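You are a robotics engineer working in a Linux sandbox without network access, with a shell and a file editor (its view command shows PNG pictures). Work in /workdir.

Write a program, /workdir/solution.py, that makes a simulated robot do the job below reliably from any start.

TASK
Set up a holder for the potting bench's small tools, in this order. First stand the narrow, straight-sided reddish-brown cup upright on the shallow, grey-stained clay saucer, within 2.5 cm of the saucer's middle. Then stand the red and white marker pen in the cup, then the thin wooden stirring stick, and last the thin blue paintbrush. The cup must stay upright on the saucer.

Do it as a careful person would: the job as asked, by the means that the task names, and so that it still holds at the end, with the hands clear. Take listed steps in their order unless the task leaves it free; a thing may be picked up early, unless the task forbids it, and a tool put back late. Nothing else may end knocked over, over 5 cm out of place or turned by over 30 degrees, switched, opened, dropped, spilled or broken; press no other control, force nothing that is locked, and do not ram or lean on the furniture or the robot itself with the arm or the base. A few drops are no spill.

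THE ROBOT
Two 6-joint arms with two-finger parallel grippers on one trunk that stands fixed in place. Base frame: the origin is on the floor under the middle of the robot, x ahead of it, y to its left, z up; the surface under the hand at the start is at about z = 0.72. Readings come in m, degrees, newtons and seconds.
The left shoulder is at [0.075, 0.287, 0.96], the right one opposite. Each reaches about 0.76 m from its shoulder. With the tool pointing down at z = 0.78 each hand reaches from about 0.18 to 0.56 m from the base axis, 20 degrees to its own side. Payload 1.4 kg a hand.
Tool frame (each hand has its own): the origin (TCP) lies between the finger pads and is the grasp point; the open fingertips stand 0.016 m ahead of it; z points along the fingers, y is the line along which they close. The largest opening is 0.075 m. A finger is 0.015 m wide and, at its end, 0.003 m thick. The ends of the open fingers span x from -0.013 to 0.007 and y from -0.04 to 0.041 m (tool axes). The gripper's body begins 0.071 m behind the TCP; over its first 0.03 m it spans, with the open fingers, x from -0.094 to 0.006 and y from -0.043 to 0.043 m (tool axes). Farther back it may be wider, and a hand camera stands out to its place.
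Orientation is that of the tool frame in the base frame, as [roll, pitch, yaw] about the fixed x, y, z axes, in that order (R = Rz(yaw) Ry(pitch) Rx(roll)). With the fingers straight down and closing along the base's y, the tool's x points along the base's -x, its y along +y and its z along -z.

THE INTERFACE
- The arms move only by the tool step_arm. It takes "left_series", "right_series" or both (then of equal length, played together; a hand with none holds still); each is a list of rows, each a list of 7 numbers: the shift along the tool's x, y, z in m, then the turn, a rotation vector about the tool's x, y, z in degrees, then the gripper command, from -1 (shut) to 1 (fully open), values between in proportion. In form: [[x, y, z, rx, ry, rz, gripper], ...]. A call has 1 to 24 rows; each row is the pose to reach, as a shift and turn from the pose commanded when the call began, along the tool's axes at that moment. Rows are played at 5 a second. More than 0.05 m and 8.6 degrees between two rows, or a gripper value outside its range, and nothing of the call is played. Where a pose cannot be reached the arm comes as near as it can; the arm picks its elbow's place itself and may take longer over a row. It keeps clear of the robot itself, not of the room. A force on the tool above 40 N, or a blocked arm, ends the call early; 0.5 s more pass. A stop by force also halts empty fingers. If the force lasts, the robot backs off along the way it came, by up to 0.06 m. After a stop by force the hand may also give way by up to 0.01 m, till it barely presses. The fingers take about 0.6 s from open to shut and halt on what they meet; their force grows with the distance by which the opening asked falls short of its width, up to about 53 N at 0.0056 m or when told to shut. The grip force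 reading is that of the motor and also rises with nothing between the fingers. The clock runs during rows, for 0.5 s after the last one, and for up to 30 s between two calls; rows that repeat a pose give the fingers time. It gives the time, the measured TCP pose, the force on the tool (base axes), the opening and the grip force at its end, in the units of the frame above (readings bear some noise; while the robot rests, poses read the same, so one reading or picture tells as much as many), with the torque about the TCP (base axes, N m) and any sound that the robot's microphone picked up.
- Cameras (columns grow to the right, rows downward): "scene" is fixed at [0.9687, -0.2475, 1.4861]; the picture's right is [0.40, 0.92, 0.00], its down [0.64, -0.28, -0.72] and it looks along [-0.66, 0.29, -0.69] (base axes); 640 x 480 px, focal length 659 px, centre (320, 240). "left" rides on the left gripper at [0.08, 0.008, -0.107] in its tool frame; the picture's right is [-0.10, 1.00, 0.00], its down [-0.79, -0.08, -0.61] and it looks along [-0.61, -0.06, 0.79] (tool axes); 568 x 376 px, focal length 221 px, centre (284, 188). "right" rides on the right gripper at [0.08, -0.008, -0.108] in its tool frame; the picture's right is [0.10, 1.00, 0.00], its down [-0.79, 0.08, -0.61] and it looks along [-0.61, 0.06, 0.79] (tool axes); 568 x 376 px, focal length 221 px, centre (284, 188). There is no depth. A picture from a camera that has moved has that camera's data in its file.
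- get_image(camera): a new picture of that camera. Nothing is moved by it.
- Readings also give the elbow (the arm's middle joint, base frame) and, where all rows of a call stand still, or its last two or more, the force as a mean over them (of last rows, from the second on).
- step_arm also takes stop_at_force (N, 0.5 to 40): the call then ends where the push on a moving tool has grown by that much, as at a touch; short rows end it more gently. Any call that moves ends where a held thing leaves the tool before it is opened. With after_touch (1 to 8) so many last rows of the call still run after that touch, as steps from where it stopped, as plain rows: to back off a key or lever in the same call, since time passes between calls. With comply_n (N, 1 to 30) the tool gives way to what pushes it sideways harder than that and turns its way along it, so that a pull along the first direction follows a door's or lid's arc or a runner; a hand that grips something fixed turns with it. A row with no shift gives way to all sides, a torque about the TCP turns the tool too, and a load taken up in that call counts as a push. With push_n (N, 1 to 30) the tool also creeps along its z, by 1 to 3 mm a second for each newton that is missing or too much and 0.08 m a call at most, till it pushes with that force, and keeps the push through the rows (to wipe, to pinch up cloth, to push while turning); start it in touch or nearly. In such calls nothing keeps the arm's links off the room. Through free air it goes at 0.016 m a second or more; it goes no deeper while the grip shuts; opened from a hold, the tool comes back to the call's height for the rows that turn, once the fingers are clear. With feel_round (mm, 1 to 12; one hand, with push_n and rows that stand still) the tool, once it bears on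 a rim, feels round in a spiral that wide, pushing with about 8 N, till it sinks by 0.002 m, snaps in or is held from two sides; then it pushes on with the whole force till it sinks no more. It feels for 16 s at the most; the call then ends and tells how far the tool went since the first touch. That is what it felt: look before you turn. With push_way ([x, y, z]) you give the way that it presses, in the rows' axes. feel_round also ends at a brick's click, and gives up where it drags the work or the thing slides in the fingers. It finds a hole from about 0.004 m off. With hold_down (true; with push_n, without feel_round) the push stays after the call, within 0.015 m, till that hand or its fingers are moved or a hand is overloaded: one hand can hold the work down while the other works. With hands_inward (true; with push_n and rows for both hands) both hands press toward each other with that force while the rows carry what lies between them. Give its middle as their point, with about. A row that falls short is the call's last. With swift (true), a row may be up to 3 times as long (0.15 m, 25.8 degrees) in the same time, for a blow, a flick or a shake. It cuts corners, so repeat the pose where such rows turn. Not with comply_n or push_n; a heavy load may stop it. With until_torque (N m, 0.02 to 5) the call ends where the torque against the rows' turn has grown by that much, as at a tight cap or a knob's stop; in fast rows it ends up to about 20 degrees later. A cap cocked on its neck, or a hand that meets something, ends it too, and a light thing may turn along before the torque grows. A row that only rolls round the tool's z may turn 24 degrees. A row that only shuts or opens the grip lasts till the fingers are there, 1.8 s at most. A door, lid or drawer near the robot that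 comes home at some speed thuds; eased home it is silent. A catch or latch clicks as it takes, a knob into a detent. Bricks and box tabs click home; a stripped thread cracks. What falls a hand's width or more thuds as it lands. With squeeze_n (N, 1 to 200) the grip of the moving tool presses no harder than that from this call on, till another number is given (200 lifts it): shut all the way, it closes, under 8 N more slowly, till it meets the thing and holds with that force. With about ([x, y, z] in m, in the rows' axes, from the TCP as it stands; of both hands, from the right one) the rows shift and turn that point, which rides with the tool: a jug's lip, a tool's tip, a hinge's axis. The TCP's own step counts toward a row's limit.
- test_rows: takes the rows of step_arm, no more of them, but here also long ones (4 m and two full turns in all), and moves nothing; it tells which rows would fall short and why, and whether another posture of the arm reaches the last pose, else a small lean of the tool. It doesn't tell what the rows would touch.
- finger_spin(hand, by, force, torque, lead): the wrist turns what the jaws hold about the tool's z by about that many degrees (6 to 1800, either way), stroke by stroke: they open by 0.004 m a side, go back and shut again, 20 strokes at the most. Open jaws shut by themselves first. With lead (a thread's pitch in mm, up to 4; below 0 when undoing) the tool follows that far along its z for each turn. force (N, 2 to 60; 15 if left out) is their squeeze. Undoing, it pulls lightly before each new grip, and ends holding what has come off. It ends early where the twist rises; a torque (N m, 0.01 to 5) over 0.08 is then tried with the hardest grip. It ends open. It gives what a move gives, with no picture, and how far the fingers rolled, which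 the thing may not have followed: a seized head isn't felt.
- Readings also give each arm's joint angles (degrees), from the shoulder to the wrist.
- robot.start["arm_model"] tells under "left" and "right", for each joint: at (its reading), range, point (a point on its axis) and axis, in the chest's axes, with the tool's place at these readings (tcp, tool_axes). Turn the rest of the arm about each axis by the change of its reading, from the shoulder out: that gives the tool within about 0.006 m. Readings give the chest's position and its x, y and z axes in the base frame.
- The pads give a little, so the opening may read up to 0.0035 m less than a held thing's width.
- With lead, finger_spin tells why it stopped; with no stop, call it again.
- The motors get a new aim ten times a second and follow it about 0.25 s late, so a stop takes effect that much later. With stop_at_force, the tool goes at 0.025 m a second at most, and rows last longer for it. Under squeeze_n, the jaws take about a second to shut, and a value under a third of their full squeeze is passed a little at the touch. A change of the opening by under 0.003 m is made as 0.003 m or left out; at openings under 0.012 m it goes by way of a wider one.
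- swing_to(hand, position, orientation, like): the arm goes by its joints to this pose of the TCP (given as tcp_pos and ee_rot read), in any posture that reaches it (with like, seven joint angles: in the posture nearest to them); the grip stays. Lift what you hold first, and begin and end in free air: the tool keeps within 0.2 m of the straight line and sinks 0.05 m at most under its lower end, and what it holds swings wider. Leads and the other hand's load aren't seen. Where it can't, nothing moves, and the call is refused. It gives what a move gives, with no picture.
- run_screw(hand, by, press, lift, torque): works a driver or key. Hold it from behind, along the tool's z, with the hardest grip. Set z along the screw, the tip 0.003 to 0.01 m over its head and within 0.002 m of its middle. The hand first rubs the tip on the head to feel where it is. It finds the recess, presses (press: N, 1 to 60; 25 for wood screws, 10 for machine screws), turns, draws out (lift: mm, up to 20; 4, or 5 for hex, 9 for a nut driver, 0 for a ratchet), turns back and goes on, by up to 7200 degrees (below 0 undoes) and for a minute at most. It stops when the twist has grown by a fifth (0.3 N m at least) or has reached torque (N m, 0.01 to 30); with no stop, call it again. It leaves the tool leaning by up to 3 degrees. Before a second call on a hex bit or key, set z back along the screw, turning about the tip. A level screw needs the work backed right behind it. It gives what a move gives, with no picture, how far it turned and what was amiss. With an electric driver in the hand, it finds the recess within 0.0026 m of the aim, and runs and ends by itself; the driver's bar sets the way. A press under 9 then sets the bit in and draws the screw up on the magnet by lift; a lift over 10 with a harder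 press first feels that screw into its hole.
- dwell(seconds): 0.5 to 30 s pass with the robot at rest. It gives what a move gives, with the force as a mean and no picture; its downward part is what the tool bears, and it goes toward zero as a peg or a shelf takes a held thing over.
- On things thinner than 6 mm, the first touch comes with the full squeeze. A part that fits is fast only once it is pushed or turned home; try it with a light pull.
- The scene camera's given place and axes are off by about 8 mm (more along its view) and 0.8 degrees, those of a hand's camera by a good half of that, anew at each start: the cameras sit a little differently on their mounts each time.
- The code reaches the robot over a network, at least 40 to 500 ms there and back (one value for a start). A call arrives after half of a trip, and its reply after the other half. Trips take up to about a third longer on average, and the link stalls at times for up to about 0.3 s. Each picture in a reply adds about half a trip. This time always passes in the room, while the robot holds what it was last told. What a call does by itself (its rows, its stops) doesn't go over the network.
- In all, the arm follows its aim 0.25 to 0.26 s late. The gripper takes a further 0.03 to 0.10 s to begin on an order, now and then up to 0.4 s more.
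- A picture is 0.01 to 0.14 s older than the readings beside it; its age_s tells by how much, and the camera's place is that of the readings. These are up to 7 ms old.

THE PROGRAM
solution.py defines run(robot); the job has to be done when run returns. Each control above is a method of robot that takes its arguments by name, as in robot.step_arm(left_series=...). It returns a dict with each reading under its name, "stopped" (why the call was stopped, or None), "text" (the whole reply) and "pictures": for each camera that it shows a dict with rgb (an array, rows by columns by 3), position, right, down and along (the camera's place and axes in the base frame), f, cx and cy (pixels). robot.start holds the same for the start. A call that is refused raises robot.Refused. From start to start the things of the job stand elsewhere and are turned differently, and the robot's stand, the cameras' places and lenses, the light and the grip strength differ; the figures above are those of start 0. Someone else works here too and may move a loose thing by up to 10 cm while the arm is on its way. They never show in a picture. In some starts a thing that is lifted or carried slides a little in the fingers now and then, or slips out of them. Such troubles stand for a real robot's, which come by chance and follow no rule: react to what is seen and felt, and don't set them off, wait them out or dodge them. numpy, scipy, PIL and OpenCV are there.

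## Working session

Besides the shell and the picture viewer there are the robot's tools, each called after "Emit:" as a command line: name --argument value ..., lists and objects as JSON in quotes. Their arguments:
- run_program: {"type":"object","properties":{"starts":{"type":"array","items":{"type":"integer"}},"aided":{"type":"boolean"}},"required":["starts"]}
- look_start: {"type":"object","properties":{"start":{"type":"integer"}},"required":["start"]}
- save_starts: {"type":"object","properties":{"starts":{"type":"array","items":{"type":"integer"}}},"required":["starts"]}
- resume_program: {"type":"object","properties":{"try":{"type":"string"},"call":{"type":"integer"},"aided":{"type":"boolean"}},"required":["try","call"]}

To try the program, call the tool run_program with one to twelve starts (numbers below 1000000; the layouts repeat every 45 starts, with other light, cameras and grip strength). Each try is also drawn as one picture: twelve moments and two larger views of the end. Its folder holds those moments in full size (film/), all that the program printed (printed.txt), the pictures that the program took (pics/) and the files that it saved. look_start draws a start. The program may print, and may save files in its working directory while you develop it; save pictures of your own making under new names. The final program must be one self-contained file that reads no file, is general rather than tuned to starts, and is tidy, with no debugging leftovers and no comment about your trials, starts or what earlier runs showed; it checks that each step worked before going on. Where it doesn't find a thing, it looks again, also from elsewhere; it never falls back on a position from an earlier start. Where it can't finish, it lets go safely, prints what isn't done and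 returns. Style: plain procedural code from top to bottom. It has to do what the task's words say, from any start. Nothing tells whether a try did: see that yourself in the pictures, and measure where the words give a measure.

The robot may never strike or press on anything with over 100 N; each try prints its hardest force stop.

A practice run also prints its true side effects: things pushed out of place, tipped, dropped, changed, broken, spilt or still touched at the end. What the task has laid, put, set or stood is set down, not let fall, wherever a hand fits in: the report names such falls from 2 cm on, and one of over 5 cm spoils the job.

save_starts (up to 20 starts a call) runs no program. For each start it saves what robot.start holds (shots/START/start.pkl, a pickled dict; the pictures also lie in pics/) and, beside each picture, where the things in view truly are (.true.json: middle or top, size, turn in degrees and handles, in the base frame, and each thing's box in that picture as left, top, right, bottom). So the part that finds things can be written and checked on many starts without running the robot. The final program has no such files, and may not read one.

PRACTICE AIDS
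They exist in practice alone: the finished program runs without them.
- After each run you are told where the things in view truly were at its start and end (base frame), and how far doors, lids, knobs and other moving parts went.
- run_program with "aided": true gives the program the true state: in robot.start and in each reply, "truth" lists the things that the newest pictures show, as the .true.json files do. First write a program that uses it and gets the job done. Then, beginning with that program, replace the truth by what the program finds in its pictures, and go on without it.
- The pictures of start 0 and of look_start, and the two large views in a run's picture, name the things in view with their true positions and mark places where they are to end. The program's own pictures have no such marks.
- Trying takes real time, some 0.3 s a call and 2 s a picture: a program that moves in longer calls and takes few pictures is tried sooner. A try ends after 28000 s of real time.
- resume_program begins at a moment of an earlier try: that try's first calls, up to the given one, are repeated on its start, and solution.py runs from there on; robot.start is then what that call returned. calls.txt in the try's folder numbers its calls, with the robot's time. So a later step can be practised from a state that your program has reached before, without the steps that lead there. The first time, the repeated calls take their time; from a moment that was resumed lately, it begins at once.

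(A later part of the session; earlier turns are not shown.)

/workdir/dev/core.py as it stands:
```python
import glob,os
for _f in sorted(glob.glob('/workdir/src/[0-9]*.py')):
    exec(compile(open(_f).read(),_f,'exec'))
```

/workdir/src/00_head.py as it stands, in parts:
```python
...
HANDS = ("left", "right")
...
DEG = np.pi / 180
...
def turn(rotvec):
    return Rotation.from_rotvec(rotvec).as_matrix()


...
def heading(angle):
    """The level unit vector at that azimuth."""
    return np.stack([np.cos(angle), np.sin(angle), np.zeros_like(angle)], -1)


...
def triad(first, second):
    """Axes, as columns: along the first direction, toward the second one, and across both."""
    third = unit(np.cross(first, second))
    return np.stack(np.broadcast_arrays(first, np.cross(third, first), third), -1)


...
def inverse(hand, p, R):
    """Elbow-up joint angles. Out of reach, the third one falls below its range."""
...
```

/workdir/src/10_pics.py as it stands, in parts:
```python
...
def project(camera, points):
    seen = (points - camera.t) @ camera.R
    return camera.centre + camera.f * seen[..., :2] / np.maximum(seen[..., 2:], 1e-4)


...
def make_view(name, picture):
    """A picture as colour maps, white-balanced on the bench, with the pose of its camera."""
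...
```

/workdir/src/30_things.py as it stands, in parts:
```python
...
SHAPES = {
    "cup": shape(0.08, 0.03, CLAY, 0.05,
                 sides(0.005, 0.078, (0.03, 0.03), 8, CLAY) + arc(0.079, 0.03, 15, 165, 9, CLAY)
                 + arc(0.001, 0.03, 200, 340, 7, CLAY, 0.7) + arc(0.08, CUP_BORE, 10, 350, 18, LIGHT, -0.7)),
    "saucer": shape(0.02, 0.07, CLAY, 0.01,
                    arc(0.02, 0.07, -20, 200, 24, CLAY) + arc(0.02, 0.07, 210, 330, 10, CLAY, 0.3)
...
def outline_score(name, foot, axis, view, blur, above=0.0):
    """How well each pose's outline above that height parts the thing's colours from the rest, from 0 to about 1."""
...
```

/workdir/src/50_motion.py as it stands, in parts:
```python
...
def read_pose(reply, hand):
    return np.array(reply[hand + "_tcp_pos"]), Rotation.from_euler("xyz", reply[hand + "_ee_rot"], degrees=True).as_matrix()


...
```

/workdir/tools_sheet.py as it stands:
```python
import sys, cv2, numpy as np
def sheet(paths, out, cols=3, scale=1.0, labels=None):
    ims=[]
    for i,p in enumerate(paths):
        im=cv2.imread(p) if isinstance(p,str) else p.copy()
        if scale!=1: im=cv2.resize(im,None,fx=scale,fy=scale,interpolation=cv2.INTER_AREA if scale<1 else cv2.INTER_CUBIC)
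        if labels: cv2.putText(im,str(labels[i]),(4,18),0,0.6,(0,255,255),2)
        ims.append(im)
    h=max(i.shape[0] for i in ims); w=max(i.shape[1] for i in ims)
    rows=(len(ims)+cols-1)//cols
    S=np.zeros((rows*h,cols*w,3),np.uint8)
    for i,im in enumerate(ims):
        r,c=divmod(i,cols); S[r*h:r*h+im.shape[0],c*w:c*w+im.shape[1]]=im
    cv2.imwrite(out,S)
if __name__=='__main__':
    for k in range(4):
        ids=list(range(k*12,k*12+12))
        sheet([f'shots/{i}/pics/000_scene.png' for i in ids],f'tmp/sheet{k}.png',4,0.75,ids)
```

View /workdir/runs/006_start0/film.png

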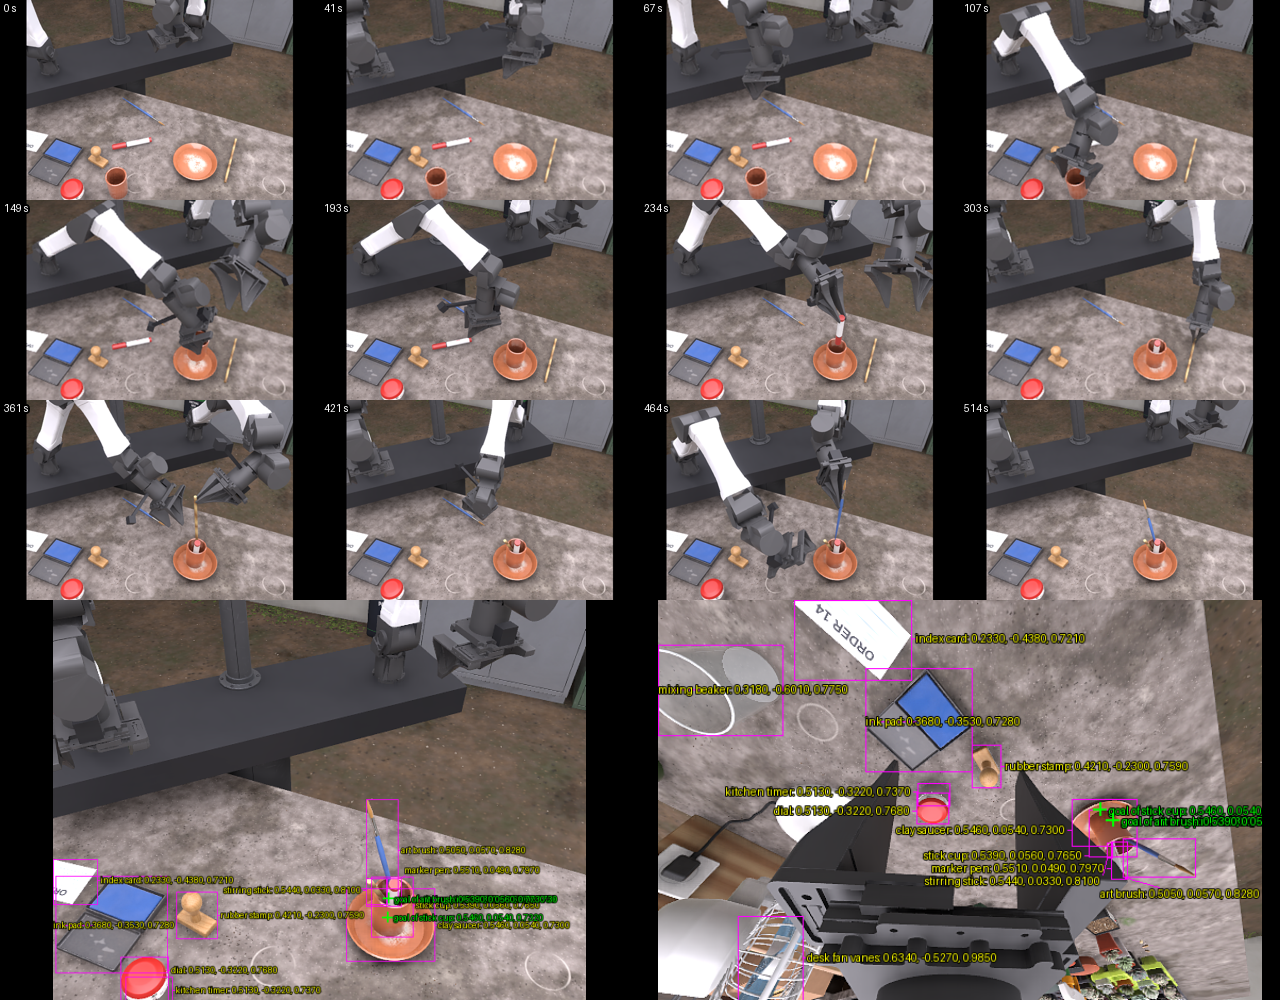

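```bash
cd /workdir && cut -c1-170 runs/006_start0/printed.txt
```

```text
   [3] t=6 at left [ 290.  300. 1000.] q[  0   0 100  80   0   0] err[-1.7  1.4 -0.1] 0.4deg F[ 2.7 -0.2  1.5] w74.9 3.8s
   [4] t=10 at right [ 290. -300. 1000.] q[  0   1 100  80   0   0] err[ 0.5  0.7 -1.2] 0.4deg F[ 3.5 -0.9  0.9] w74.9 4.0s
   [6] t=13 at left [ 300.  220. 1000.] q[-18   6  94  81   0  -3] err[-0.3  0.2 -0.3] 0.7deg F[-2.2  2.4 -1.5] w74.9 3.0s
   [7] view left exact=True n=267 [22.5 -6.7  0.7] [-0.1 -1.5 -1.2] news [22.5 -6.7  0.7]
   [8] t=18 at left [400. 200. 970.] q[-16  -7 118  36   0  -2] err[ 0.2 -0.8  1.1] 0.4deg F[ 2.1 -1.5  1. ] w74.9 4.2s
   [9] view left exact=True n=383 [14.4 -7.   9.4] [ 0.2 -1.7 -0.9] news [-4.7 -1.4  3.1]
   [11] t=27 at left [380. 100. 960.] q[-39  11  99  57   2  66] err[-1.3 -0.1  0.4] 0.3deg F[-1.8  2.7 -2.2] w74.9 8.9s
   [12] view left exact=True n=133 [ 5.8 -9.2  4.1] [-0.4 -1.5 -0.5] news [-7.7  3.4  0.5]
   [15] t=41 at left [380. 100. 960.] q[-25  10 100  57  -2 -71] err[-1.  -0.1 -1. ] 0.3deg F[-1.7  1.6 -1.2] w74.9 13.4s
   [16] view left exact=True n=201 [17.  -1.3  4. ] [ 0.4 -2.  -0.9] news [3.4 7.4 0.5]
   lens [-6.  -3.9 -3.4]
   [17] t=46 at left [ 290.  300. 1000.] q[  1  -2 104  81  -1   0] err[-2.5  0.8 -0.6] 0.3deg F[ 2.4 -0.3  0.8] w74.9 4.4s
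   [18] t=48 at right [ 300. -220. 1000.] q[18  6 94 80  0  3] err[-0.4 -1.9 -0.9] 0.6deg F[-2.8 -2.  -2.9] w74.9 2.8s
   [19] view right exact=True n=240 [ 9.9 -2.8  3.4] [-3.5 -0.3  2.3] news [ 9.9 -2.8  3.4]
   [20] t=53 at right [ 400. -200.  970.] q[ 15  -6 117  34   3   2] err[-1.5 -1.5  1.3] 0.2deg F[2.7 1.3 1.4] w74.9 4.0s
   [21] view right exact=True n=374 [ 8.1  1.  -1.7] [-4.5  0.2  0.5] news [ 1.1  3.1 -4. ]
   [23] t=62 at right [ 380. -100.  960.] q[ 38  11  98  55   1 -65] err[ 0.4  0.2 -0.2] 0.3deg F[-2.3 -2.6 -1.8] w74.9 8.8s
   [24] view right exact=True n=340 [10.  -1.   3.9] [-4.9 -1.1  1.7] news [ 2.4 -3.6  2.4]
   [27] t=76 at right [ 380. -100.  960.] q[ 24  10 100  55   5  72] err[-1.  -0.6 -0.2] 0.3deg F[ 1.6  1.4 -0.4] w74.9 13.2s
   [28] view right exact=True n=343 [10.6 -2.6 -1.3] [-4.7 -0.7  1.7] news [ 4.9 -2.3  3.1]
   lens [-2.2  1.4 -3.1]
   [29] t=81 at right [ 290. -300. 1000.] q[ -1  -2 103  78   4   1] err[1.2 0.3 0.8] 0.3deg F[3.  1.2 1.5] w74.9 4.4s
   scene [-11.2 -12.5  -8.1] [0.61, 0.16, -0.12]
   [7] view left exact=True n=257 [ 4.5 -6.5 -2.6] [ 0.  -2.  -0.7] news [ 4.5 -6.5 -2.6]
   [9] view left exact=True n=387 [ 2.  -7.5  2.1] [ 0.1 -1.7 -0.7] news [-2.  -0.2  0.1]
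   [12] view left exact=True n=168 [ 1.6 -8.6  1.5] [-0.5 -1.5 -0.6] news [0.6 0.4 0.3]
   [16] view left exact=True n=581 [ 1.6 -6.9  0.2] [ 0.2 -1.7 -0.9] news [-0.2  0.8 -0.2]
   [19] view right exact=True n=376 [ 1.9 -7.9 -0.9] [-3.5  0.1  2.7] news [ 1.9 -7.9 -0.9]
   [21] view right exact=True n=635 [-0.  -5.6 -5.3] [-4.4  0.4  0.7] news [-1.2  1.5 -1.8]
   [24] view right exact=True n=584 [ 4.6 -7.1 -1.1] [-4.5 -0.9  1.7] news [ 1.6 -2.7  0.1]
   [28] view right exact=True n=532 [ 0.3 -6.7 -7.4] [-4.5 -0.7  1.9] news [ 0.7 -0.5 -0.1]
   [29] fit saucer standing q0.83 tot5.47 c[546.4  48.  730. ] az0 el90 err[ 0.4 -6.   0. ] tilt 0/0 0.7s
   [29] fit cup standing q0.71 tot3.55 c[ 540.2 -205.   760. ] az0 el90 err[ 0.2 -6.   0. ] tilt 0/0 0.7s
   [29] fit cup lying q0.43 tot1.31 c[ 552.  -201.9  750. ] az-179 el0 err[ 12.   -2.9 -10. ] tilt 90/0 1.5s
   [29] fit marker lying q0.78 tot5.17 c[ 398.4 -112.   729. ] az81 el0 err[ 2.4 -5.   0. ] tilt 90/0 1.0s
   [29] fit stick lying q0.63 tot3.61 c[581.1 163.7 724. ] az135 el0 err[ 2.1 -6.3  0. ] tilt 90/90 1.0s
   [29] fit brush lying q0.83 tot3.19 c[265.3 -23.4 724.5] az25 el0 err[ 1.3 -4.4 -0.5] tilt 90/0 1.1s
   [30] fit cup standing q0.50 tot0.50 c[ 539.2 -204.3  760. ] az0 el90 err[-0.8 -5.3  0. ] tilt 0/0 0.0s
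PLAN cup right side1 flipFalse v-0.01 s60 tilt48 spin-49 goal135[0. 0. 0. 0.] 2.0s
   [31] t=100 at right [ 539.2 -204.3  840. ] q[ 19  41  83  37 -34  65] err[-1.1  0.7  3.1] 0.4deg F[-4.8 -2.1  0.8] w74.9 6.6s
   [32] view right exact=True n=334 [-1.4 -5.4  0.5] [-4.7  1.4  1.3] news [1.8 0.6 2.7]
   [33] fit cup standing q0.47 tot0.91 c[ 540.3 -205.   760. ] az0 el90 err[ 0.3 -6.   0. ] tilt 0/0 0.1s
   [34] t=104 at right [ 540.3 -205.   840. ] q[ 19  41  84  35 -35  65] err[1.  0.3 0.2] 0.5deg F[1.4 2.  2.1] w74.9 2.2s
   [35] t=107 at right [ 540.3 -205.   792. ] q[ 19  46  87  27 -35  65] err[0.8 0.9 1.1] 0.3deg F[-0.6 -0.5  1.6] w74.9 3.2s
   [36] t=110 at right [ 540.3 -205.   780. ] q[ 19  48  88  25 -35  65] err[-1.8 -0.  -2.9] 0.4deg F[-1.5 -0.8  1.2] w74.9 2.8s
   [37] grip right 0 -> 58.4 21.8N
   [38] t=116 at right [ 540.3 -205.   840. ] q[ 19  42  85  35 -34  65] err[ -7.   -1.3 -12.6] 1.8deg F[ 0.  -0.8 -4.6] w58.4 6.0s
   goal 135[0. 0. 0. 0.] 0.6s
   [41] t=131 at right [546.2  47.7 821.4] q[34 53 70 14 11 -7] err[-0.2 -0.5  0.7] 0.5deg F[-8.1 -4.9 -1.1] w58.4 25.5s
   [43] t=141 at left [ 598.1  107.8 1007.9] q[-12  31  75  30 -39  83] err[ 0.6 -0.3  1.1] 0.3deg F[-4.4  1.4  0.1] w74.9 16.8s
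   [45] view left exact=True n=628 [-1.  -7.4  1.9] [ 0.3 -1.4 -0.1] news [-1.7  3.  -1.7]
   [46] view right exact=True n=196 [ 4.  -7.6 -9.2] [-4.6 -0.8 -0.1] news [ 2.1 -2.5 -0.6]
   [46] fit cup held q0.34 tot0.63 c[549.4  43.4 803.4] az114 el89 err[ 3.4 -6.6 -0.6] tilt 1/1 0.2s
   load moved 2.6 foot[38.  -2.2 43.6] axis[-66.    1.2 -75.1]
   [46] fit saucer standing q0.55 tot0.99 c[547.3  48.3 730. ] az0 el90 err[ 1.3 -5.7  0. ] tilt 0/0 0.1s
   goal -220[0. 0. 0. 0.] 0.6s
   [48] t=149 at right [546.   49.1 822.9] q[33 54 69 16 15 -9] err[-0.2  0.8  1. ] 0.1deg F[-1.1 -0.5 -3.7] w58.4 9.8s
   [49] t=153 at right [546.   49.1 782.9] q[33 57 71 10 15 -9] err[-2.2 -1.1  0.5] 0.4deg F[0.3 0.  0.4] w58.4 7.1s
   [50] grip right 75 -> 74.9 0.3N
   [51] t=158 at right [546.   49.1 842.9] q[33 52 66 18 15 -9] err[6.6 3.7 7.6] 1.9deg F[-1.   0.  -2.6] w74.9 3.8s
   [53] view left exact=True n=652 [-0.9 -7.4  1.9] [ 0.3 -1.4 -0.1] news [-0.   0.  -0.1]
   [53] fit cup standing q0.38 tot0.39 c[540.7  50.5 765. ] az0 el90 err[ 1.7 -5.5  0. ] tilt 0/0 0.1s
   [53] fit cup standing q0.38 tot0.41 c[540.7  50.5 765. ] az0 el90 err[ 1.7 -5.5  0. ] tilt 0/0 0.2s
   [53] fit cup lying q0.25 tot0.25 c[ 906.9 -681.   750. ] az91 el0 err[ 367.9 -737.   -15. ] tilt 90/0 0.4s
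   [55] t=170 at left [ 290.  300. 1000.] q[ 1  1 99 82 -1  0] err[-0.4 -0.4  2.4] 0.2deg F[ 3.3 -1.2  1.8] w74.9 12.1s
   [57] t=179 at right [ 290. -300. 1000.] q[ -1  -1 100  79   3   2] err[-1.6  0.2  0.3] 0.1deg F[2.8 0.5 2.1] w74.9 9.3s
   [58] fit marker lying q0.73 tot0.73 c[ 398.  -112.8  729. ] az82 el0 err[ 2.  -5.8  0. ] tilt 90/0 0.1s
PLAN marker right side1 flipFalse v0.05 s124 tilt5 spin-0 goal96[-5.1  3.9  3.2 -3. ] 4.7s
   [60] t=192 at right [406.4 -56.3 785.4] q[ 40  53  72  57   0 -39] err[-0.  -0.9  1.5] 0.2deg F[-4.  -3.4 -0.2] w39.9 12.6s
   [61] view right exact=True n=212 [ 7.7 -7.3  0.9] [-3.9 -0.8  2.7] news [3.7 0.6 1.8]
   [62] fit marker lying q0.74 tot1.20 c[ 398.4 -111.4  729. ] az81 el0 err[ 2.4 -4.4  0. ] tilt 90/0 0.1s
   [63] t=195 at right [407.2 -55.  785.4] q[ 40  54  72  57   0 -38] err[ 0.6  1.7 -0.5] 0.4deg F[-0.3 -1.7  1. ] w39.9 2.0s
   [65] t=200 at right [407.2 -55.  747.4] q[ 40  57  74  50   0 -38] err[ 0.5 -0.4 -1.4] 0.5deg F[ 3.4  3.8 -1. ] w39.9 4.6s
   [66] t=202 at right [407.2 -55.  734.4] q[ 40  59  73  49   0 -38] err[2.1 2.3 3.1] 0.5deg F[-6.3 -5.6  2.1] w39.9 2.6s
   [67] grip right 0 -> 16.1 18.1N
   [68] t=208 at right [407.2 -55.  785.4] q[ 40  54  71  56   0 -38] err[ 4.9  3.9 -0.4] 1.0deg F[ 4.7  4.2 -2.1] w16.1 5.6s
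   goal 96[-4.9  4.2  3.3 -3. ] 0.6s
   [71] t=225 at right [552.6  32.8 954.2] q[ 42  34 101 -34 -33  16] err[-1.4  1.2  0. ] 0.2deg F[ 4.3  4.4 -1.8] w16.1 28.5s
   [73] t=233 at left [ 626.4  155.1 1019.6] q[-11  38  57  41 -21  56] err[ 1.6 -0.6  2.5] 0.6deg F[-8.9  1.5 -3.5] w74.9 12.2s
   [75] view left exact=True n=497 [ 0.4 -7.7  1.5] [ 0.2 -1.4 -0.2] news [-0.6  1.3 -1.7]
   [76] view right exact=False n=0
   [76] fit marker held q0.70 tot1.28 c[552.3  43.  887. ] az-39 el81 err[ 2.3 -8.  -3. ] tilt 9/85 0.1s
   load moved 7.5 foot[133.9   1.8  19.9] axis[-99.7  -0.1  -8. ]
   [76] fit cup standing q0.41 tot0.53 c[540.9  50.9 765. ] az0 el90 err[ 1.9 -5.1  0. ] tilt 0/0 0.1s
   goal 95[-4.7  4.3  3.1 -3. ] 0.5s
   [80] t=243 at right [551.2  30.4 961.4] q[ 42  33 102 -34 -33  16] err[-1.1 -1.1 -5.7] 0.9deg F[-2.9 -3.8  0.3] w16.1 11.4s
   [82] t=251 at right [541.3  39.7 866.4] q[ 44  46 105 -50 -34  16] err[-1.1 -0.3 -2.7] 0.9deg F[ 0.  -0.3  2.5] w16.1 11.1s
   [83] grip right 40 -> 40.3 0.0N
   [84] t=257 at right [472.7  32.7 893.5] q[ 50  34 120 -51 -40  18] err[-0.9  0.1 -3. ] 0.5deg F[ 2.5  1.9 -3.3] w40.3 3.7s
   [86] view left exact=True n=494 [-0.2 -8.1  2.1] [ 0.3 -1.4 -0.1] news [-0.6 -0.3  0.5]
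   [86] fit cup standing q0.40 tot0.53 c[540.5  50.1 765. ] az0 el90 err[ 1.5 -5.9  0. ] tilt 0/0 0.1s
   [86] fit marker in cup q0.68 tot1.14 c[553.   40.4 796.7] az-30 el75 err[ 2.  -8.6  0.7] tilt 15/79 0.1s
   [88] t=267 at left [ 290.  300. 1000.] q[ 1  1 99 82 -1  1] err[-0.2 -0.6  0.9] 0.5deg F[ 3.6 -0.1  1.7] w74.9 8.0s
   [90] t=275 at right [ 290. -300. 1000.] q[ -1   0 100  80   4   2] err[-0.4  0.3  2.7] 0.3deg F[ 0.7  0.2 -0.8] w40.3 7.4s
   [91] grip right 75 -> 74.9 0.0N
   [92] fit stick lying q0.55 tot0.55 c[581.2 163.5 724. ] az135 el0 err[ 2.2 -6.5  0. ] tilt 90/90 0.1s
PLAN stick left side-1 flipFalse v-0.94 s161 tilt33 spin-1 goal179[ 2.8 14.8  2.4  7.4] 3.6s
   [93] t=286 at left [526.3 218.3 785.4] q[ -5  40  98  15 -20  35] err[2.  0.3 2.3] 0.4deg F[-5.7  0.1  1.9] w31.1 7.7s
   [94] view left exact=True n=220 [ 2.4 -6.3  2.5] [ 0.5 -1.6 -0.3] news [0.2 0.8 1.3]
   [95] fit stick lying q0.66 tot1.27 c[581.6 163.2 724. ] az135 el0 err[ 2.6 -6.8  0. ] tilt 90/90 0.1s
   [99] t=295 at left [526.9 218.1 785.4] q[ -5  41  98  15 -20  35] err[-0.6 -0.9 -0.6] 0.3deg F[-1.3  0.  -1.3] w31.1 6.7s
   [100] t=298 at left [526.9 218.1 747.4] q[ -5  46  99   9 -20  35] err[0.8 0.1 0.9] 0.3deg F[-0.2 -0.5  1.7] w31.1 2.8s
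   [101] t=300 at left [526.9 218.1 734.4] q[ -5  47 100   7 -20  35] err[-0.2  0.1  2.1] 0.3deg F[-1.  -0.4  3.3] w31.1 2.4s
   [102] grip left 0 -> 6.6 38.8N
   [103] t=306 at left [526.9 218.1 785.4] q[ -5  41  99  14 -20  35] err[-1.3 -0.  -3.8] 0.3deg F[-0.6  0.6 -2.1] w6.6 5.3s
   goal 178[ 0.5 15.4  1.2  5.8] 0.3s
   [108] t=329 at left [543.8  44.  995.2] q[ -11   55   41   75  -50 -104] err[-0.5  0.3  0.7] 0.4deg F[3.1 0.9 0.4] w6.6 40.1s
   [110] t=339 at right [442.4  14.2 827.6] q[ 42  29 123 -24   9 -72] err[-0.8  2.2  1.4] 0.4deg F[ 0.  -0.8  2.1] w74.9 15.0s
   [112] view right exact=True n=71 [ 6.7 -6.8 -7.7] [-4.7 -1.3 -0.7] news [ 2.1 -1.1 -1.9]
   [113] view left exact=True n=689 [-1.4 -5.6 -5.1] [ 0.5 -1.7 -0.5] news [-0.5  2.9 -4.4]
   [113] fit stick held q0.59 tot1.30 c[542.1  44.6 908.5] az-84 el82 err[ 1.1 -5.4 -7.5] tilt 8/7 0.2s
   load moved 5.2 foot[-138.6    1.8  103.9] axis[ 84.4  -1.2 -53.7]
   [113] fit cup standing q0.32 tot0.44 c[541.6  50.4 765. ] az0 el90 err[ 2.6 -5.6  0. ] tilt 0/0 0.1s
   [113] fit cup standing q0.32 tot0.44 c[541.6  50.4 765. ] az0 el90 err[ 2.6 -5.6  0. ] tilt 0/0 0.3s
   [113] fit cup lying q0.17 tot0.23 c[567.6 106.9 750. ] az66 el0 err[ 28.6  50.9 -15. ] tilt 90/0 0.5s
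   [113] fit marker in cup q0.63 tot1.09 c[552.   40.3 795.7] az-26 el76 err[ 1.  -8.7 -0.3] tilt 14/79 0.1s
   goal -183[-1.4 14.3 -3.8  5.2] 0.3s
   [115] t=347 at left [ 532.    45.5 1000. ] q[ -11   51   49   70  -50 -103] err[ 0.5 -0.7  0.2] 0.1deg F[ 0.3 -0.4 -1.4] w6.6 10.9s
   [117] view right exact=True n=75 [ 6.6 -6.8 -7.5] [-4.7 -1.4 -0.7] news [ 0.1 -0.   0.3]
   [118] view left exact=True n=679 [-1.2 -5.9 -5.4] [ 0.5 -1.6 -0.5] news [ 0.1 -0.  -0.9]
   [118] fit stick held q0.62 tot1.38 c[535.8  40.9 917.5] az-105 el83 err[ 1.8 -5.1 -6.5] tilt 7/7 0.1s
   load moved 1.2 foot[-137.5    1.8  103.6] axis[ 84.2  -1.5 -53.9]
   [118] fit cup standing q0.32 tot0.45 c[541.4  50.3 765. ] az0 el90 err[ 2.4 -5.7  0. ] tilt 0/0 0.1s
   [118] fit cup standing q0.28 tot0.45 c[540.8  50.6 765. ] az0 el90 err[ 1.8 -5.4  0. ] tilt 0/0 0.2s
   [118] fit cup lying q0.22 tot0.41 c[610.4 208.6 750. ] az-97 el0 err[ 71.4 152.6 -15. ] tilt 90/0 0.5s
   [118] fit marker in cup q0.61 tot1.08 c[552.7  41.1 795.7] az-32 el76 err[ 1.7 -7.9 -0.3] tilt 14/79 0.1s
   goal -185[-1.  15.6 -7.1  6.8] 0.3s
   [119] t=354 at left [518.9  47.8 998.5] q[-11  47  56  67 -50 -99] err[-0.3 -0.4 -0.5] 0.5deg F[6.4 0.5 0.6] w6.6 6.2s
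   [121] view right exact=True n=76 [ 6.7 -6.9 -7.6] [-4.7 -1.3 -0.7] news [ 0.1 -0.1  0.1]
   [122] view left exact=True n=662 [-0.7 -5.8 -4.9] [ 0.5 -1.6 -0.5] news [ 0.6  0.2 -0.1]
   [122] fit stick held q0.61 tot1.42 c[525.9  44.  916.6] az-122 el81 err[ 1.9 -6.  -5.4] tilt 9/8 0.2s
   load moved 0.6 foot[-137.     1.5  103.2] axis[ 84.6  -1.5 -53.3]
   [122] fit cup standing q0.30 tot0.56 c[540.7  49.  765. ] az0 el90 err[ 1.7 -7.   0. ] tilt 0/0 0.1s
   [122] fit cup standing q0.30 tot0.56 c[540.7  49.  765. ] az0 el90 err[ 1.7 -7.   0. ] tilt 0/0 0.3s
   [122] fit cup lying q0.15 tot0.28 c[601.3 175.9 750. ] az-129 el0 err[ 62.3 119.9 -15. ] tilt 90/0 0.6s
   [122] fit marker in cup q0.50 tot0.97 c[553.2  41.5 795.7] az-38 el77 err[ 2.2 -7.5 -0.3] tilt 13/79 0.1s
   goal 177[-5.8 15.8 -5.8  5.2] 0.3s
   [123] t=361 at left [534.5  41.5 998.3] q[ -11   54   42   75  -50 -103] err[ 0.1 -0.8  0.7] 0.2deg F[-5.2  0.9 -1.6] w6.6 6.8s
   [125] view right exact=True n=76 [ 6.6 -6.8 -7.6] [-4.7 -1.4 -0.7] news [-0.  0.  0.]
   [126] view left exact=True n=679 [-1.  -5.6 -4.6] [ 0.5 -1.7 -0.5] news [0.2 0.1 0.5]
   [126] fit stick held q0.64 tot1.46 c[535.7  37.9 918.2] az-94 el82 err[ 1.7 -5.1 -5.8] tilt 8/7 0.2s
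   load moved 0.5 foot[-136.8    1.2  103. ] axis[ 84.5  -1.2 -53.4]
   [126] fit cup standing q0.31 tot0.44 c[542.1  50.6 765. ] az0 el90 err[ 3.1 -5.4  0. ] tilt 0/0 0.1s
   [126] fit cup standing q0.31 tot0.44 c[542.1  50.7 765. ] az0 el90 err[ 3.1 -5.3  0. ] tilt 0/0 0.2s
   [126] fit cup lying q0.20 tot0.38 c[610.6 208.3 750. ] az-98 el0 err[ 71.6 152.3 -15. ] tilt 90/0 0.5s
   [126] fit marker in cup q0.57 tot1.05 c[554.4  43.1 795.8] az-51 el76 err[ 3.4 -5.9 -0.2] tilt 14/79 0.1s
   goal 178[-12.7   9.2  -8.8   0.4] 0.3s
   [128] t=369 at left [542.8  42.6 997.9] q[ -11   57   37   77  -51 -106] err[ 1.2 -0.2 -0.7] 0.2deg F[-0.7 -0.1  0.4] w6.6 8.3s
   [130] t=376 at left [537.8  53.8 902.9] q[ -10   56   61   56  -51 -104] err[-0.3  0.5  3.4] 0.5deg F[-1.3 -0.9  1.2] w6.6 11.5s
   [131] grip left 30 -> 29.7 0.1N
   [132] t=382 at left [541.4 108.2 961.8] q[ -3  57  46  79 -52 -93] err[ 1.1  0.7 -1. ] 0.6deg F[-6.7 -1.3  0.1] w29.7 3.7s
   [134] view right exact=True n=73 [ 6.7 -6.9 -7.6] [-4.7 -1.3 -0.7] news [ 0.2 -0.   0. ]
   [134] fit cup standing q0.30 tot0.38 c[541.5  50.4 765. ] az0 el90 err[ 2.5 -5.6  0. ] tilt 0/0 0.1s
   [134] fit cup standing q0.31 tot0.38 c[541.4  50.4 765. ] az0 el90 err[ 2.4 -5.6  0. ] tilt 0/0 0.2s
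   [134] fit cup lying q0.27 tot0.31 c[460.4 496.3 750. ] az154 el0 err[-78.6 440.3 -15. ] tilt 90/0 0.4s
   [134] fit marker in cup q0.43 tot0.82 c[552.7  43.8 796.4] az-47 el74 err[ 0.7 -5.2 -0.6] tilt 16/81 0.1s
   [134] fit stick in cup q0.71 tot1.23 c[546.8  28.5 809.7] az111 el-62 err[ 2.8 -4.5 -0.3] tilt 28/28 0.1s
   [136] t=395 at right [ 290. -300. 1000.] q[ -1   0 100  79   3   2] err[-1.3 -0.1  0.4] 0.1deg F[ 0.2  0.7 -2.5] w74.9 10.1s
   [139] t=407 at left [ 290.  300. 1000.] q[ 1  1 98 82 -1  0] err[ 0.5 -1.7  1.5] 0.3deg F[ 2.3 -0.4  0.4] w29.7 12.4s
   [140] grip left 75 -> 74.9 0.1N
   [141] fit brush lying q0.76 tot0.76 c[264.  -24.1 724.5] az25 el0 err[ 0.  -5.1 -0.5] tilt 90/0 0.1s
PLAN brush left side1 flipFalse v-0.85 s135 tilt21 spin-0 goal86[-14.6  -7.5 -13.5  -4.8] 3.2s
   [143] t=420 at left [288.2 -12.6 785.8] q[-39  49  87  54 -19 -64] err[ 2.1 -0.6 -0.6] 0.4deg F[-1.6  2.8  2.7] w31.1 8.3s
   [144] view left exact=True n=166 [ 2.6 -5.3 -4.8] [-0.4 -2.3 -0.8] news [ 4.   0.3 -1.3]
   [145] fit brush lying q0.70 tot1.18 c[265.5 -23.5 724.5] az25 el0 err[ 1.5 -4.5 -0.5] tilt 90/0 0.1s
   [149] t=428 at left [289.8 -12.2 785.8] q[-39  49  88  55 -20 -63] err[-0.6  2.5 -2.2] 0.4deg F[-5.   1.8  0.2] w31.1 6.2s
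   [151] t=433 at left [289.8 -12.2 747.8] q[-39  54  88  49 -20 -63] err[ 0.9  0.1 -1.2] 0.2deg F[-0.5  0.   0.4] w31.1 3.8s
   [152] t=435 at left [289.8 -12.2 734.8] q[-39  55  88  48 -20 -64] err[-0.9  0.7  1.1] 0.5deg F[-1.3  1.1  1.8] w31.1 1.9s
   [153] grip left 0 -> 8.4 34.2N
   [154] t=441 at left [289.8 -12.2 785.8] q[-39  49  88  54 -20 -63] err[ 1.1 -0.8 -1.4] 0.6deg F[ 0.8 -0.7 -1.7] w8.4 4.5s
   goal 86[-14.6  -7.5 -13.5  -4.9] 0.5s
   [157] t=458 at left [518.5  51.8 965.4] q[-35  19 112 -14  28 -14] err[0.5 1.3 0.3] 0.3deg F[ 1.6 -2.  -1.1] w8.4 25.2s
   [158] t=463 at right [534.6 -62.5 838.1] q[13 47 85 16 36 52] err[-0.5 -0.8 -1.4] 0.6deg F[-6.5 -2.3  0.8] w74.9 8.8s
   [160] view right exact=True n=156 [  3.5  -2.5 -12.5] [-4.2 -0.7 -0.1] news [1.8 0.2 0.8]
   [161] view left exact=True n=65 [-3.1 -6.5  3.6] [-0.2 -1.3 -0.7] news [-1.2  1.1 -1.5]
   [161] fit brush held q0.59 tot1.25 c[529.3  51.2 940. ] az120 el88 err[ 2.3 -4.8 -1. ] tilt 2/89 0.2s
   load moved 4.5 foot[121.9  -1.   63.5] axis[-92.2   0.4 -38.6]
   [161] fit cup standing q0.31 tot0.36 c[541.6  50.4 765. ] az0 el90 err[ 2.6 -5.6  0. ] tilt 0/0 0.1s
   [161] fit cup standing q0.31 tot0.36 c[540.9  49.3 765. ] az0 el90 err[ 1.9 -6.7  0. ] tilt 0/0 0.3s
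   [161] fit cup lying q0.21 tot0.27 c[586.  167.4 750. ] az-56 el0 err[ 47.  111.4 -15. ] tilt 90/0 0.5s
   [161] fit marker in cup q0.57 tot1.12 c[554.5  43.  796.2] az-52 el78 err[ 2.5 -6.  -0.8] tilt 12/81 0.1s
   [161] fit stick in cup q0.66 tot1.68 c[543.8  26.8 809.8] az-59 el62 err[-0.2 -6.2 -0.2] tilt 28/28 0.1s
   goal 85[-7.6 13.  -6.8  2.8] 0.5s
   [162] t=471 at left [525.   33.6 963. ] q[-38  24 101  -5  33  -9] err[-0.3  1.2  0.4] 0.4deg F[-2.   3.2  0.8] w8.4 7.4s
   [164] view right exact=True n=158 [  3.5  -2.5 -12.5] [-4.2 -0.7 -0.1] news [-0.   0.1  0. ]
   [165] view left exact=True n=148 [-1.6 -6.   4.3] [-0.2 -1.2 -0.4] news [1.6 1.9 0.5]
   [165] fit brush held q0.73 tot1.53 c[536.9  39.5 934.3] az-80 el82 err[ 1.9 -5.5 -4.7] tilt 8/87 0.2s
   load moved 4.8 foot[126.5  -0.3  64.8] axis[-92.5   0.  -38.1]
   [165] fit cup standing q0.32 tot0.38 c[541.9  50.3 765. ] az0 el90 err[ 2.9 -5.7  0. ] tilt 0/0 0.1s
   [165] fit cup standing q0.31 tot0.38 c[541.9  50.3 765. ] az0 el90 err[ 2.9 -5.7  0. ] tilt 0/0 0.3s
   [165] fit cup lying q0.23 tot0.23 c[607.1 171.1 750. ] az-120 el0 err[ 68.1 115.1 -15. ] tilt 90/0 0.5s
   [165] fit marker in cup q0.56 tot1.21 c[553.6  40.4 796.2] az-29 el79 err[ 1.6 -8.6 -0.8] tilt 11/81 0.1s
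   [165] fit stick in cup q0.68 tot1.69 c[543.6  26.6 809.8] az121 el-62 err[-0.4 -6.4 -0.2] tilt 28/28 0.1s
   goal 84[-1.3 14.3 -4.   6. ] 0.5s
   [167] t=479 at left [520.4  39.8 967.4] q[-38  21 107 -12  32  -7] err[-0.8  0.2  0. ] 0.3deg F[ 1.1  0.1 -0.9] w8.4 8.3s
   [169] t=487 at left [523.8  50.4 872.4] q[-37  33 116 -33  31  -7] err[ 0.5 -1.2  3. ] 0.4deg F[-0.9  0.3  2.7] w8.4 11.7s
   [170] grip left 30 -> 30.4 0.0N
   [171] t=493 at left [458.5  54.1 912.3] q[-42  18 127 -27  36 -10] err[ 2.2 -1.9  2.5] 0.8deg F[ 2.8 -1.8 -1.8] w30.4 5.1s
   [173] view right exact=True n=151 [  3.5  -2.5 -12.5] [-4.2 -0.7 -0.1] news [ 0.1  0.  -0. ]
   [173] fit cup standing q0.25 tot0.31 c[541.4  50.4 765. ] az0 el90 err[ 2.4 -5.6  0. ] tilt 0/0 0.1s
   [173] fit cup standing q0.25 tot0.31 c[541.3  50.5 765. ] az0 el90 err[ 2.3 -5.5  0. ] tilt 0/0 0.2s
   [173] fit cup lying q0.21 tot0.24 c[587.3 168.3 750. ] az-53 el0 err[ 48.3 112.3 -15. ] tilt 90/0 0.3s
   [173] fit marker in cup q0.61 tot1.03 c[553.4  39.9 796.3] az-27 el79 err[ 2.4 -9.1 -0.7] tilt 11/81 0.1s
   [173] fit stick in cup q0.66 tot1.30 c[543.5  26.4 809.9] az-58 el62 err[-0.5 -6.6 -0.1] tilt 28/28 0.1s
   [173] fit brush in cup q0.76 tot1.16 c[506.8  51.4 829.5] az-167 el62 err[ 1.8 -5.6  1.5] tilt 28/116 0.1s
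   [174] t=501 at right [ 290. -300. 1000.] q[ -1  -1 100  79   3   2] err[ 0.1 -0.1  1.1] 0.5deg F[3.5 0.3 1.4] w74.9 5.6s
   [177] t=512 at left [ 290.  300. 1000.] q[ 1  1 99 82 -1  0] err[ 0.2 -0.4  0.7] 0.4deg F[-0.7 -1.1 -2.1] w30.4 11.8s
   [178] grip left 75 -> 74.9 0.1N
END calls 178 sim 514s real 719s
```

```bash
cd /workdir && cat > dev/lg.py <<'EOF'
import sys; sys.path.insert(0,'/workdir/dev'); sys.path.insert(0,'/workdir')
from core import *
import pickle,glob
from tools_sheet import sheet
np.set_printoptions(suppress=True,linewidth=220,precision=2)
def load(run):
    d=run if '/' in run else sorted(glob.glob(f'/workdir/runs/{run}*'))[-1]
    return pickle.load(open(d+'/log.pkl','rb'))
def pic(D,call,cam):
    p=D['log'][call][2]['pictures'][cam]; return dict(p,rgb=cv2.imdecode(p['rgb'],1))
def view_of(D,v):
    x=make_view(v['name'],pic(D,v['call'],v['name'])); x.t,x.R,x.call=v['t'],v['R'],v['call']; x.rgb=pic(D,v['call'],v['name'])['rgb']; return x
def overlay(view,name,foot,axis,size=300,col=(0,255,0),img=None):
    b=SHAPES[name]; c=foot+axis*b.length/2; uv=project(view,c); dist=max(((c-view.t)@view.R)[2],0.03)
    half=min(max(b.length,2*b.radius)*0.75*view.f/dist,260); s=size/(2*half)
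    M=np.array([[s,0,size/2-s*uv[0]],[0,s,size/2-s*uv[1]]]); im=cv2.warpAffine(np.ascontiguousarray(view.rgb[...,::-1]) if img is None else img,M,(size,size),flags=cv2.INTER_CUBIC)
    T=triad(axis,np.array([0.3,0.5,0.1]))
    for h in (0,b.length):
        P=foot+h*axis+b.radius*(heading(np.arange(0,6.28,0.3 if b.radius>0.02 else 1.0))@T[:,[1,2,0]].T)
        for u in project(view,P): cv2.circle(im,tuple((M@np.r_[u,1]).round().astype(int).clip(-9999,9999).tolist()),1,col,-1)
    return im
def show_fits(D,sel,out='/workdir/tmp/a.png',cols=6,size=300):
    ims=[];lab=[]
    for f in D['fits']:
        if sel(f):
            for v in f['views']:
                x=view_of(D,v); ims.append(overlay(x,f['name'],f['foot'],f['axis'],size))
                q=outline_score(f['name'],f['foot'][None],f['axis'][None],x,0,0.808 if f['state']=='in cup' else 0)[0]
                lab.append(f"{f['n']} {f['name'][:3]} {f['state'][:4]} {v['name'][0]} {q:.2f}")
    sheet(ims,out,cols,1,lab)
def joints(D,a,b):
    aim={}; prev={}
    for n,(k,kw,r) in enumerate(D['log']):
        if k=='get_image': continue
        q={h:inverse(h,*read_pose(r,h)) for h in HANDS}
        if k=='swing_to': aim[kw['hand']]=(np.array(kw['position']),Rotation.from_euler('xyz',kw['orientation'],degrees=True).as_matrix())
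        if k=='step_arm':
            h=[x for x in HANDS if x+'_series' in kw][0]; rows=np.array(kw[h+'_series']); p,R=aim[h]; a0=inverse(h,p,R)
            aim[h]=(p+R@rows[-1,:3],R@turn(rows[-1,3:6]*DEG)); a1=inverse(h,*aim[h])
            if a<=n<=b: print(n,h[0],len(rows),'daim',(a1-a0)/DEG,'dq',(q[h]-prev[h])/DEG,'lag',(a1-q[h])/DEG)
        prev=q
EOF
python3 - <<'EOF'
import sys; sys.path.insert(0,'/workdir/dev')
from lg import *
D=load('006')
joints(D,31,50); print(); joints(D,69,84); print(); joints(D,93,103); print(); joints(D,143,154)
print(sum(len(v) for k,kw,r in D['log'] if k=='step_arm' for kk,v in kw.items() if 'series' in kk)/5, sum(k=='step_arm' for k,_,_ in D['log']),sum(k=='get_image' for k,_,_ in D['log']))
seen=set()
def sel(f):
    key=(f['n'],f['name'])
    if key in seen: return False
    seen.add(key); return (f['n'] in(46,76,113,161) and f['state']=='held') or (f['name']=='cup' and f['n'] in (53,113,173)) or (f['n']==173)
show_fits(D,sel)
EOF
```

```text
31 r 21 daim [ 20.93  43.99 -19.99 -42.31 -38.3   64.47] dq [ 20.57  42.89 -19.41 -41.33 -37.96  63.64] lag [ 0.18  0.72 -0.15 -0.89 -0.44  0.42]
34 r 5 daim [-0.03  0.4   1.44 -1.39 -0.46  0.19] dq [-0.1   0.37  0.91 -1.66 -0.49  0.51] lag [ 0.25  0.75  0.37 -0.61 -0.42  0.1 ]
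35 r 11 daim [ 0.    4.81  3.31 -7.88  0.03 -0.84] dq [ 0.09  4.68  3.37 -8.17 -0.01 -0.55] lag [ 0.17  0.88  0.31 -0.33 -0.38 -0.18]
36 r 8 daim [-0.08  1.52  0.45 -1.62  0.04  0.51] dq [ 0.03  1.71  0.84 -1.97 -0.09  0.06] lag [ 0.05  0.69 -0.08  0.02 -0.25  0.27]
37 r 3 daim [0. 0. 0. 0. 0. 0.] dq [-0.05  0.17 -0.13  0.04 -0.15  0.08] lag [ 0.11  0.52  0.04 -0.02 -0.1   0.19]
38 r 14 daim [-0.06 -7.44 -4.34 10.49  0.58  0.1 ] dq [-0.03 -5.62 -3.12 10.24  0.59  0.12] lag [ 0.07 -1.29 -1.17  0.23 -0.11  0.17]
39 r 15 daim [  4.19   5.22  -4.21  -8.4   15.6  -24.18] dq [  4.06   3.77  -4.75  -7.29  15.43 -23.45] lag [ 0.19  0.16 -0.63 -0.88  0.05 -0.56]
40 r 17 daim [  5.59   3.07  -6.94  -7.12  14.42 -24.16] dq [  5.55   3.11  -6.62  -6.97  14.42 -24.36] lag [ 0.23  0.12 -0.95 -1.03  0.05 -0.36]
41 r 17 daim [  4.8    4.02  -3.54  -7.    15.69 -23.47] dq [  4.9    3.91  -3.59  -6.72  15.29 -23.77] lag [ 0.13  0.23 -0.91 -1.31  0.46 -0.07]
42 l 20 daim [ -6.71  17.61 -14.77 -26.91 -20.39  43.22] dq [ -6.45  16.59 -14.06 -26.23 -19.94  43.21] lag [-0.23  0.58 -0.59 -0.25 -0.27  0.33]
43 l 20 daim [ -6.    16.73 -13.89 -24.77 -18.55  40.18] dq [ -6.05  16.99 -14.68 -24.08 -18.43  40.07] lag [-0.18  0.33  0.2  -0.94 -0.38  0.44]
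47 r 8 daim [-0.77  0.48 -1.2   2.62  3.98 -2.84] dq [-0.51  0.65 -1.17  2.17  4.04 -2.76] lag [-0.14  0.07 -0.92 -0.88  0.4  -0.14]
48 r 5 daim [ 0.04 -1.52 -0.01 -1.54 -0.06 -0.07] dq [ 0.11 -0.13 -0.33 -0.79 -0.08  0.05] lag [-0.21 -1.32 -0.61 -1.64  0.41 -0.26]
49 r 14 daim [-0.08  5.31  3.38 -6.11  0.01 -0.  ] dq [-0.06  3.52  2.95 -6.16  0.02 -0.02] lag [-0.24  0.47 -0.18 -1.59  0.4  -0.25]
50 r 3 daim [0. 0. 0. 0. 0. 0.] dq [ 0.02 -0.04  0.2  -0.48 -0.07  0.07] lag [-0.26  0.51 -0.38 -1.11  0.46 -0.31]

69 r 17 daim [  1.65  -9.68  11.44 -29.1  -10.53  19.02] dq [  1.49  -9.95  11.75 -28.61 -10.21  18.76] lag [ 0.27 -0.72 -0.3   0.12 -0.51  0.34]
70 r 21 daim [  1.23  -8.84   2.71 -32.58 -10.95  14.86] dq [  1.22  -8.41   1.82 -31.57 -10.99  14.76] lag [ 0.28 -1.15  0.59 -0.9  -0.46  0.44]
71 r 16 daim [ -1.13  -1.39  16.05 -29.24 -11.05  21.17] dq [ -0.57  -1.38  16.19 -29.53 -11.33  20.99] lag [-0.27 -1.16  0.46 -0.61 -0.18  0.63]
72 l 16 daim [ -6.83  19.75 -21.39 -22.11 -11.04  29.02] dq [ -6.33  18.68 -20.5  -21.48 -10.18  28.26] lag [-0.19  0.57 -0.53 -0.44 -0.42  0.51]
73 l 16 daim [ -6.02  18.34 -21.14 -19.36  -9.71  27.01] dq [ -5.97  18.41 -21.49 -19.58 -10.02  27.16] lag [-0.24  0.5  -0.18 -0.22 -0.11  0.36]
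77 r 5 daim [-0.18 -1.02  0.56 -0.32 -0.27 -1.17] dq [-0.21 -1.3   0.55 -0.11 -0.33 -0.41] lag [-0.25 -0.86  0.44 -0.81 -0.1  -0.13]
78 r 4 daim [ 0.02  1.8  -0.01 -0.2   0.07  0.12] dq [-0.02  0.21  0.25 -0.84 -0.04 -0.19] lag [-0.21  0.73  0.18 -0.17  0.01  0.18]
79 r 4 daim [ 0.04  0.08 -0.43  1.42  0.11  0.76] dq [-0.04 -0.    0.04  1.04  0.22  0.69] lag [-0.13  0.81 -0.28  0.22 -0.1   0.25]
80 r 4 daim [ 0.08  0.09 -0.3  -0.78 -0.11 -0.76] dq [ 0.17  0.46 -0.11 -0.17 -0.5  -0.47] lag [-0.23  0.44 -0.47 -0.39  0.29 -0.04]
81 r 15 daim [ 1.32  6.04  3.52 -8.6  -1.03  0.56] dq [ 0.95  5.75  2.48 -7.6  -0.67  0.3 ] lag [ 0.14  0.73  0.57 -1.39 -0.08  0.22]
82 r 15 daim [ 0.82  6.84  0.78 -7.87 -0.64  0.27] dq [ 0.7   6.83  0.94 -8.13 -0.44  0.09] lag [ 0.25  0.74  0.42 -1.13 -0.28  0.4 ]
83 r 3 daim [0. 0. 0. 0. 0. 0.] dq [-0.01  0.32  0.28 -1.07  0.06  0.08] lag [ 0.26  0.42  0.14 -0.06 -0.34  0.32]
84 r 16 daim [  6.1  -13.73  14.77  -0.77  -5.95   1.85] dq [  6.11 -12.25  14.55  -0.87  -5.99   1.95] lag [ 0.25 -1.07  0.36  0.04 -0.3   0.21]

93 l 21 daim [ -6.82  40.77  -0.51 -67.52 -19.54  35.03] dq [ -6.27  39.73  -0.57 -66.71 -19.03  34.37] lag [-0.22  0.63  0.13 -0.38 -0.3   0.22]
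96 l 4 daim [-0.07  0.45  0.04  0.1  -0.33  0.  ] dq [-0.06  0.23  0.2  -0.5  -0.08  0.01] lag [-0.23  0.84 -0.02  0.23 -0.56  0.21]
97 l 4 daim [ 0.    0.22 -0.16  0.64 -0.26  0.09] dq [-0.03  0.39 -0.01  0.69 -0.23  0.01] lag [-0.21  0.67 -0.17  0.17 -0.59  0.29]
98 l 4 daim [ 0.03 -1.26 -0.15 -0.81 -0.02  0.08] dq [-0.05 -0.05  0.01 -0.46 -0.37  0.05] lag [-0.13 -0.54 -0.34 -0.17 -0.24  0.32]
99 l 4 daim [ 0.07 -0.13 -0.16  0.55  0.78  0.03] dq [ 0.01 -0.01 -0.29  0.44  0.15  0.15] lag [-0.07 -0.66 -0.21 -0.07  0.4   0.21]
100 l 10 daim [ 0.06  6.35  1.6  -6.7   0.21 -0.79] dq [ 0.09  5.07  0.92 -6.19  0.26 -0.42] lag [-0.1   0.62  0.47 -0.57  0.35 -0.16]
101 l 8 daim [-0.03  1.86  0.51 -2.44 -0.05  0.65] dq [-0.11  1.5   0.55 -2.09  0.22  0.32] lag [-0.02  0.98  0.43 -0.92  0.08  0.18]
102 l 3 daim [0. 0. 0. 0. 0. 0.] dq [ 0.02 -0.01  0.19 -0.13 -0.59 -0.13] lag [-0.04  0.98  0.24 -0.79  0.67  0.31]
103 l 12 daim [ 0.06 -8.34 -1.99  8.9  -0.01  0.12] dq [ 0.12 -6.36 -1.12  7.58  0.04  0.39] lag [-0.1  -0.99 -0.63  0.53  0.62  0.04]

143 l 13 daim [-19.57  23.36  -5.84 -13.16  -8.75 -30.94] dq [-19.53  23.57  -6.24 -13.25  -8.54 -30.77] lag [-0.2   0.65 -0.19 -0.07 -0.7  -0.45]
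146 l 5 daim [-0.16  0.11 -0.08  1.07 -0.51  1.38] dq [-0.15  0.54 -0.19  0.55 -0.58  0.55] lag [-0.22  0.22 -0.09  0.46 -0.62  0.39]
147 l 4 daim [-0.01 -1.31  0.1   0.47  0.07 -0.1 ] dq [-0.06  0.03 -0.28  1.21 -0.    0.1 ] lag [-0.17 -1.12  0.3  -0.28 -0.55  0.18]
148 l 4 daim [ 0.04 -0.53  0.54 -0.53  0.08 -0.84] dq [-0.09 -0.8   0.49 -0.51 -0.06 -0.56] lag [-0.03 -0.86  0.35 -0.3  -0.41 -0.09]
149 l 4 daim [ 0.48  1.77 -0.1  -0.23  0.99  0.84] dq [ 0.29  0.46  0.16 -0.27  0.3   0.66] lag [ 0.15  0.45  0.09 -0.26  0.28  0.08]
150 l 10 daim [-0.52  4.76  0.68 -5.64 -1.03 -0.48] dq [-0.31  4.77  0.46 -5.07 -0.26 -0.13] lag [-0.05  0.44  0.31 -0.83 -0.48 -0.27]
151 l 4 daim [ 0.37 -0.01 -0.04 -0.57  0.9  -0.17] dq [ 0.19  0.15 -0.15 -0.73  0.33 -0.18] lag [ 0.13  0.28  0.41 -0.67  0.09 -0.27]
152 l 7 daim [-0.02  1.85  0.03 -1.63 -0.75  0.  ] dq [ 0.09  1.5   0.26 -1.45 -0.42 -0.17] lag [ 0.03  0.62  0.18 -0.85 -0.24 -0.09]
153 l 3 daim [0. 0. 0. 0. 0. 0.] dq [-0.08 -0.06  0.   -0.23 -0.13 -0.08] lag [ 0.11  0.67  0.18 -0.63 -0.11 -0.01]
154 l 12 daim [-0.04 -8.1  -1.11  7.87  0.53  0.35] dq [ 0.09 -6.56 -0.5   6.69  0.05  0.13] lag [-0.01 -0.86 -0.43  0.55  0.36  0.2 ]
293.8 123 53
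```

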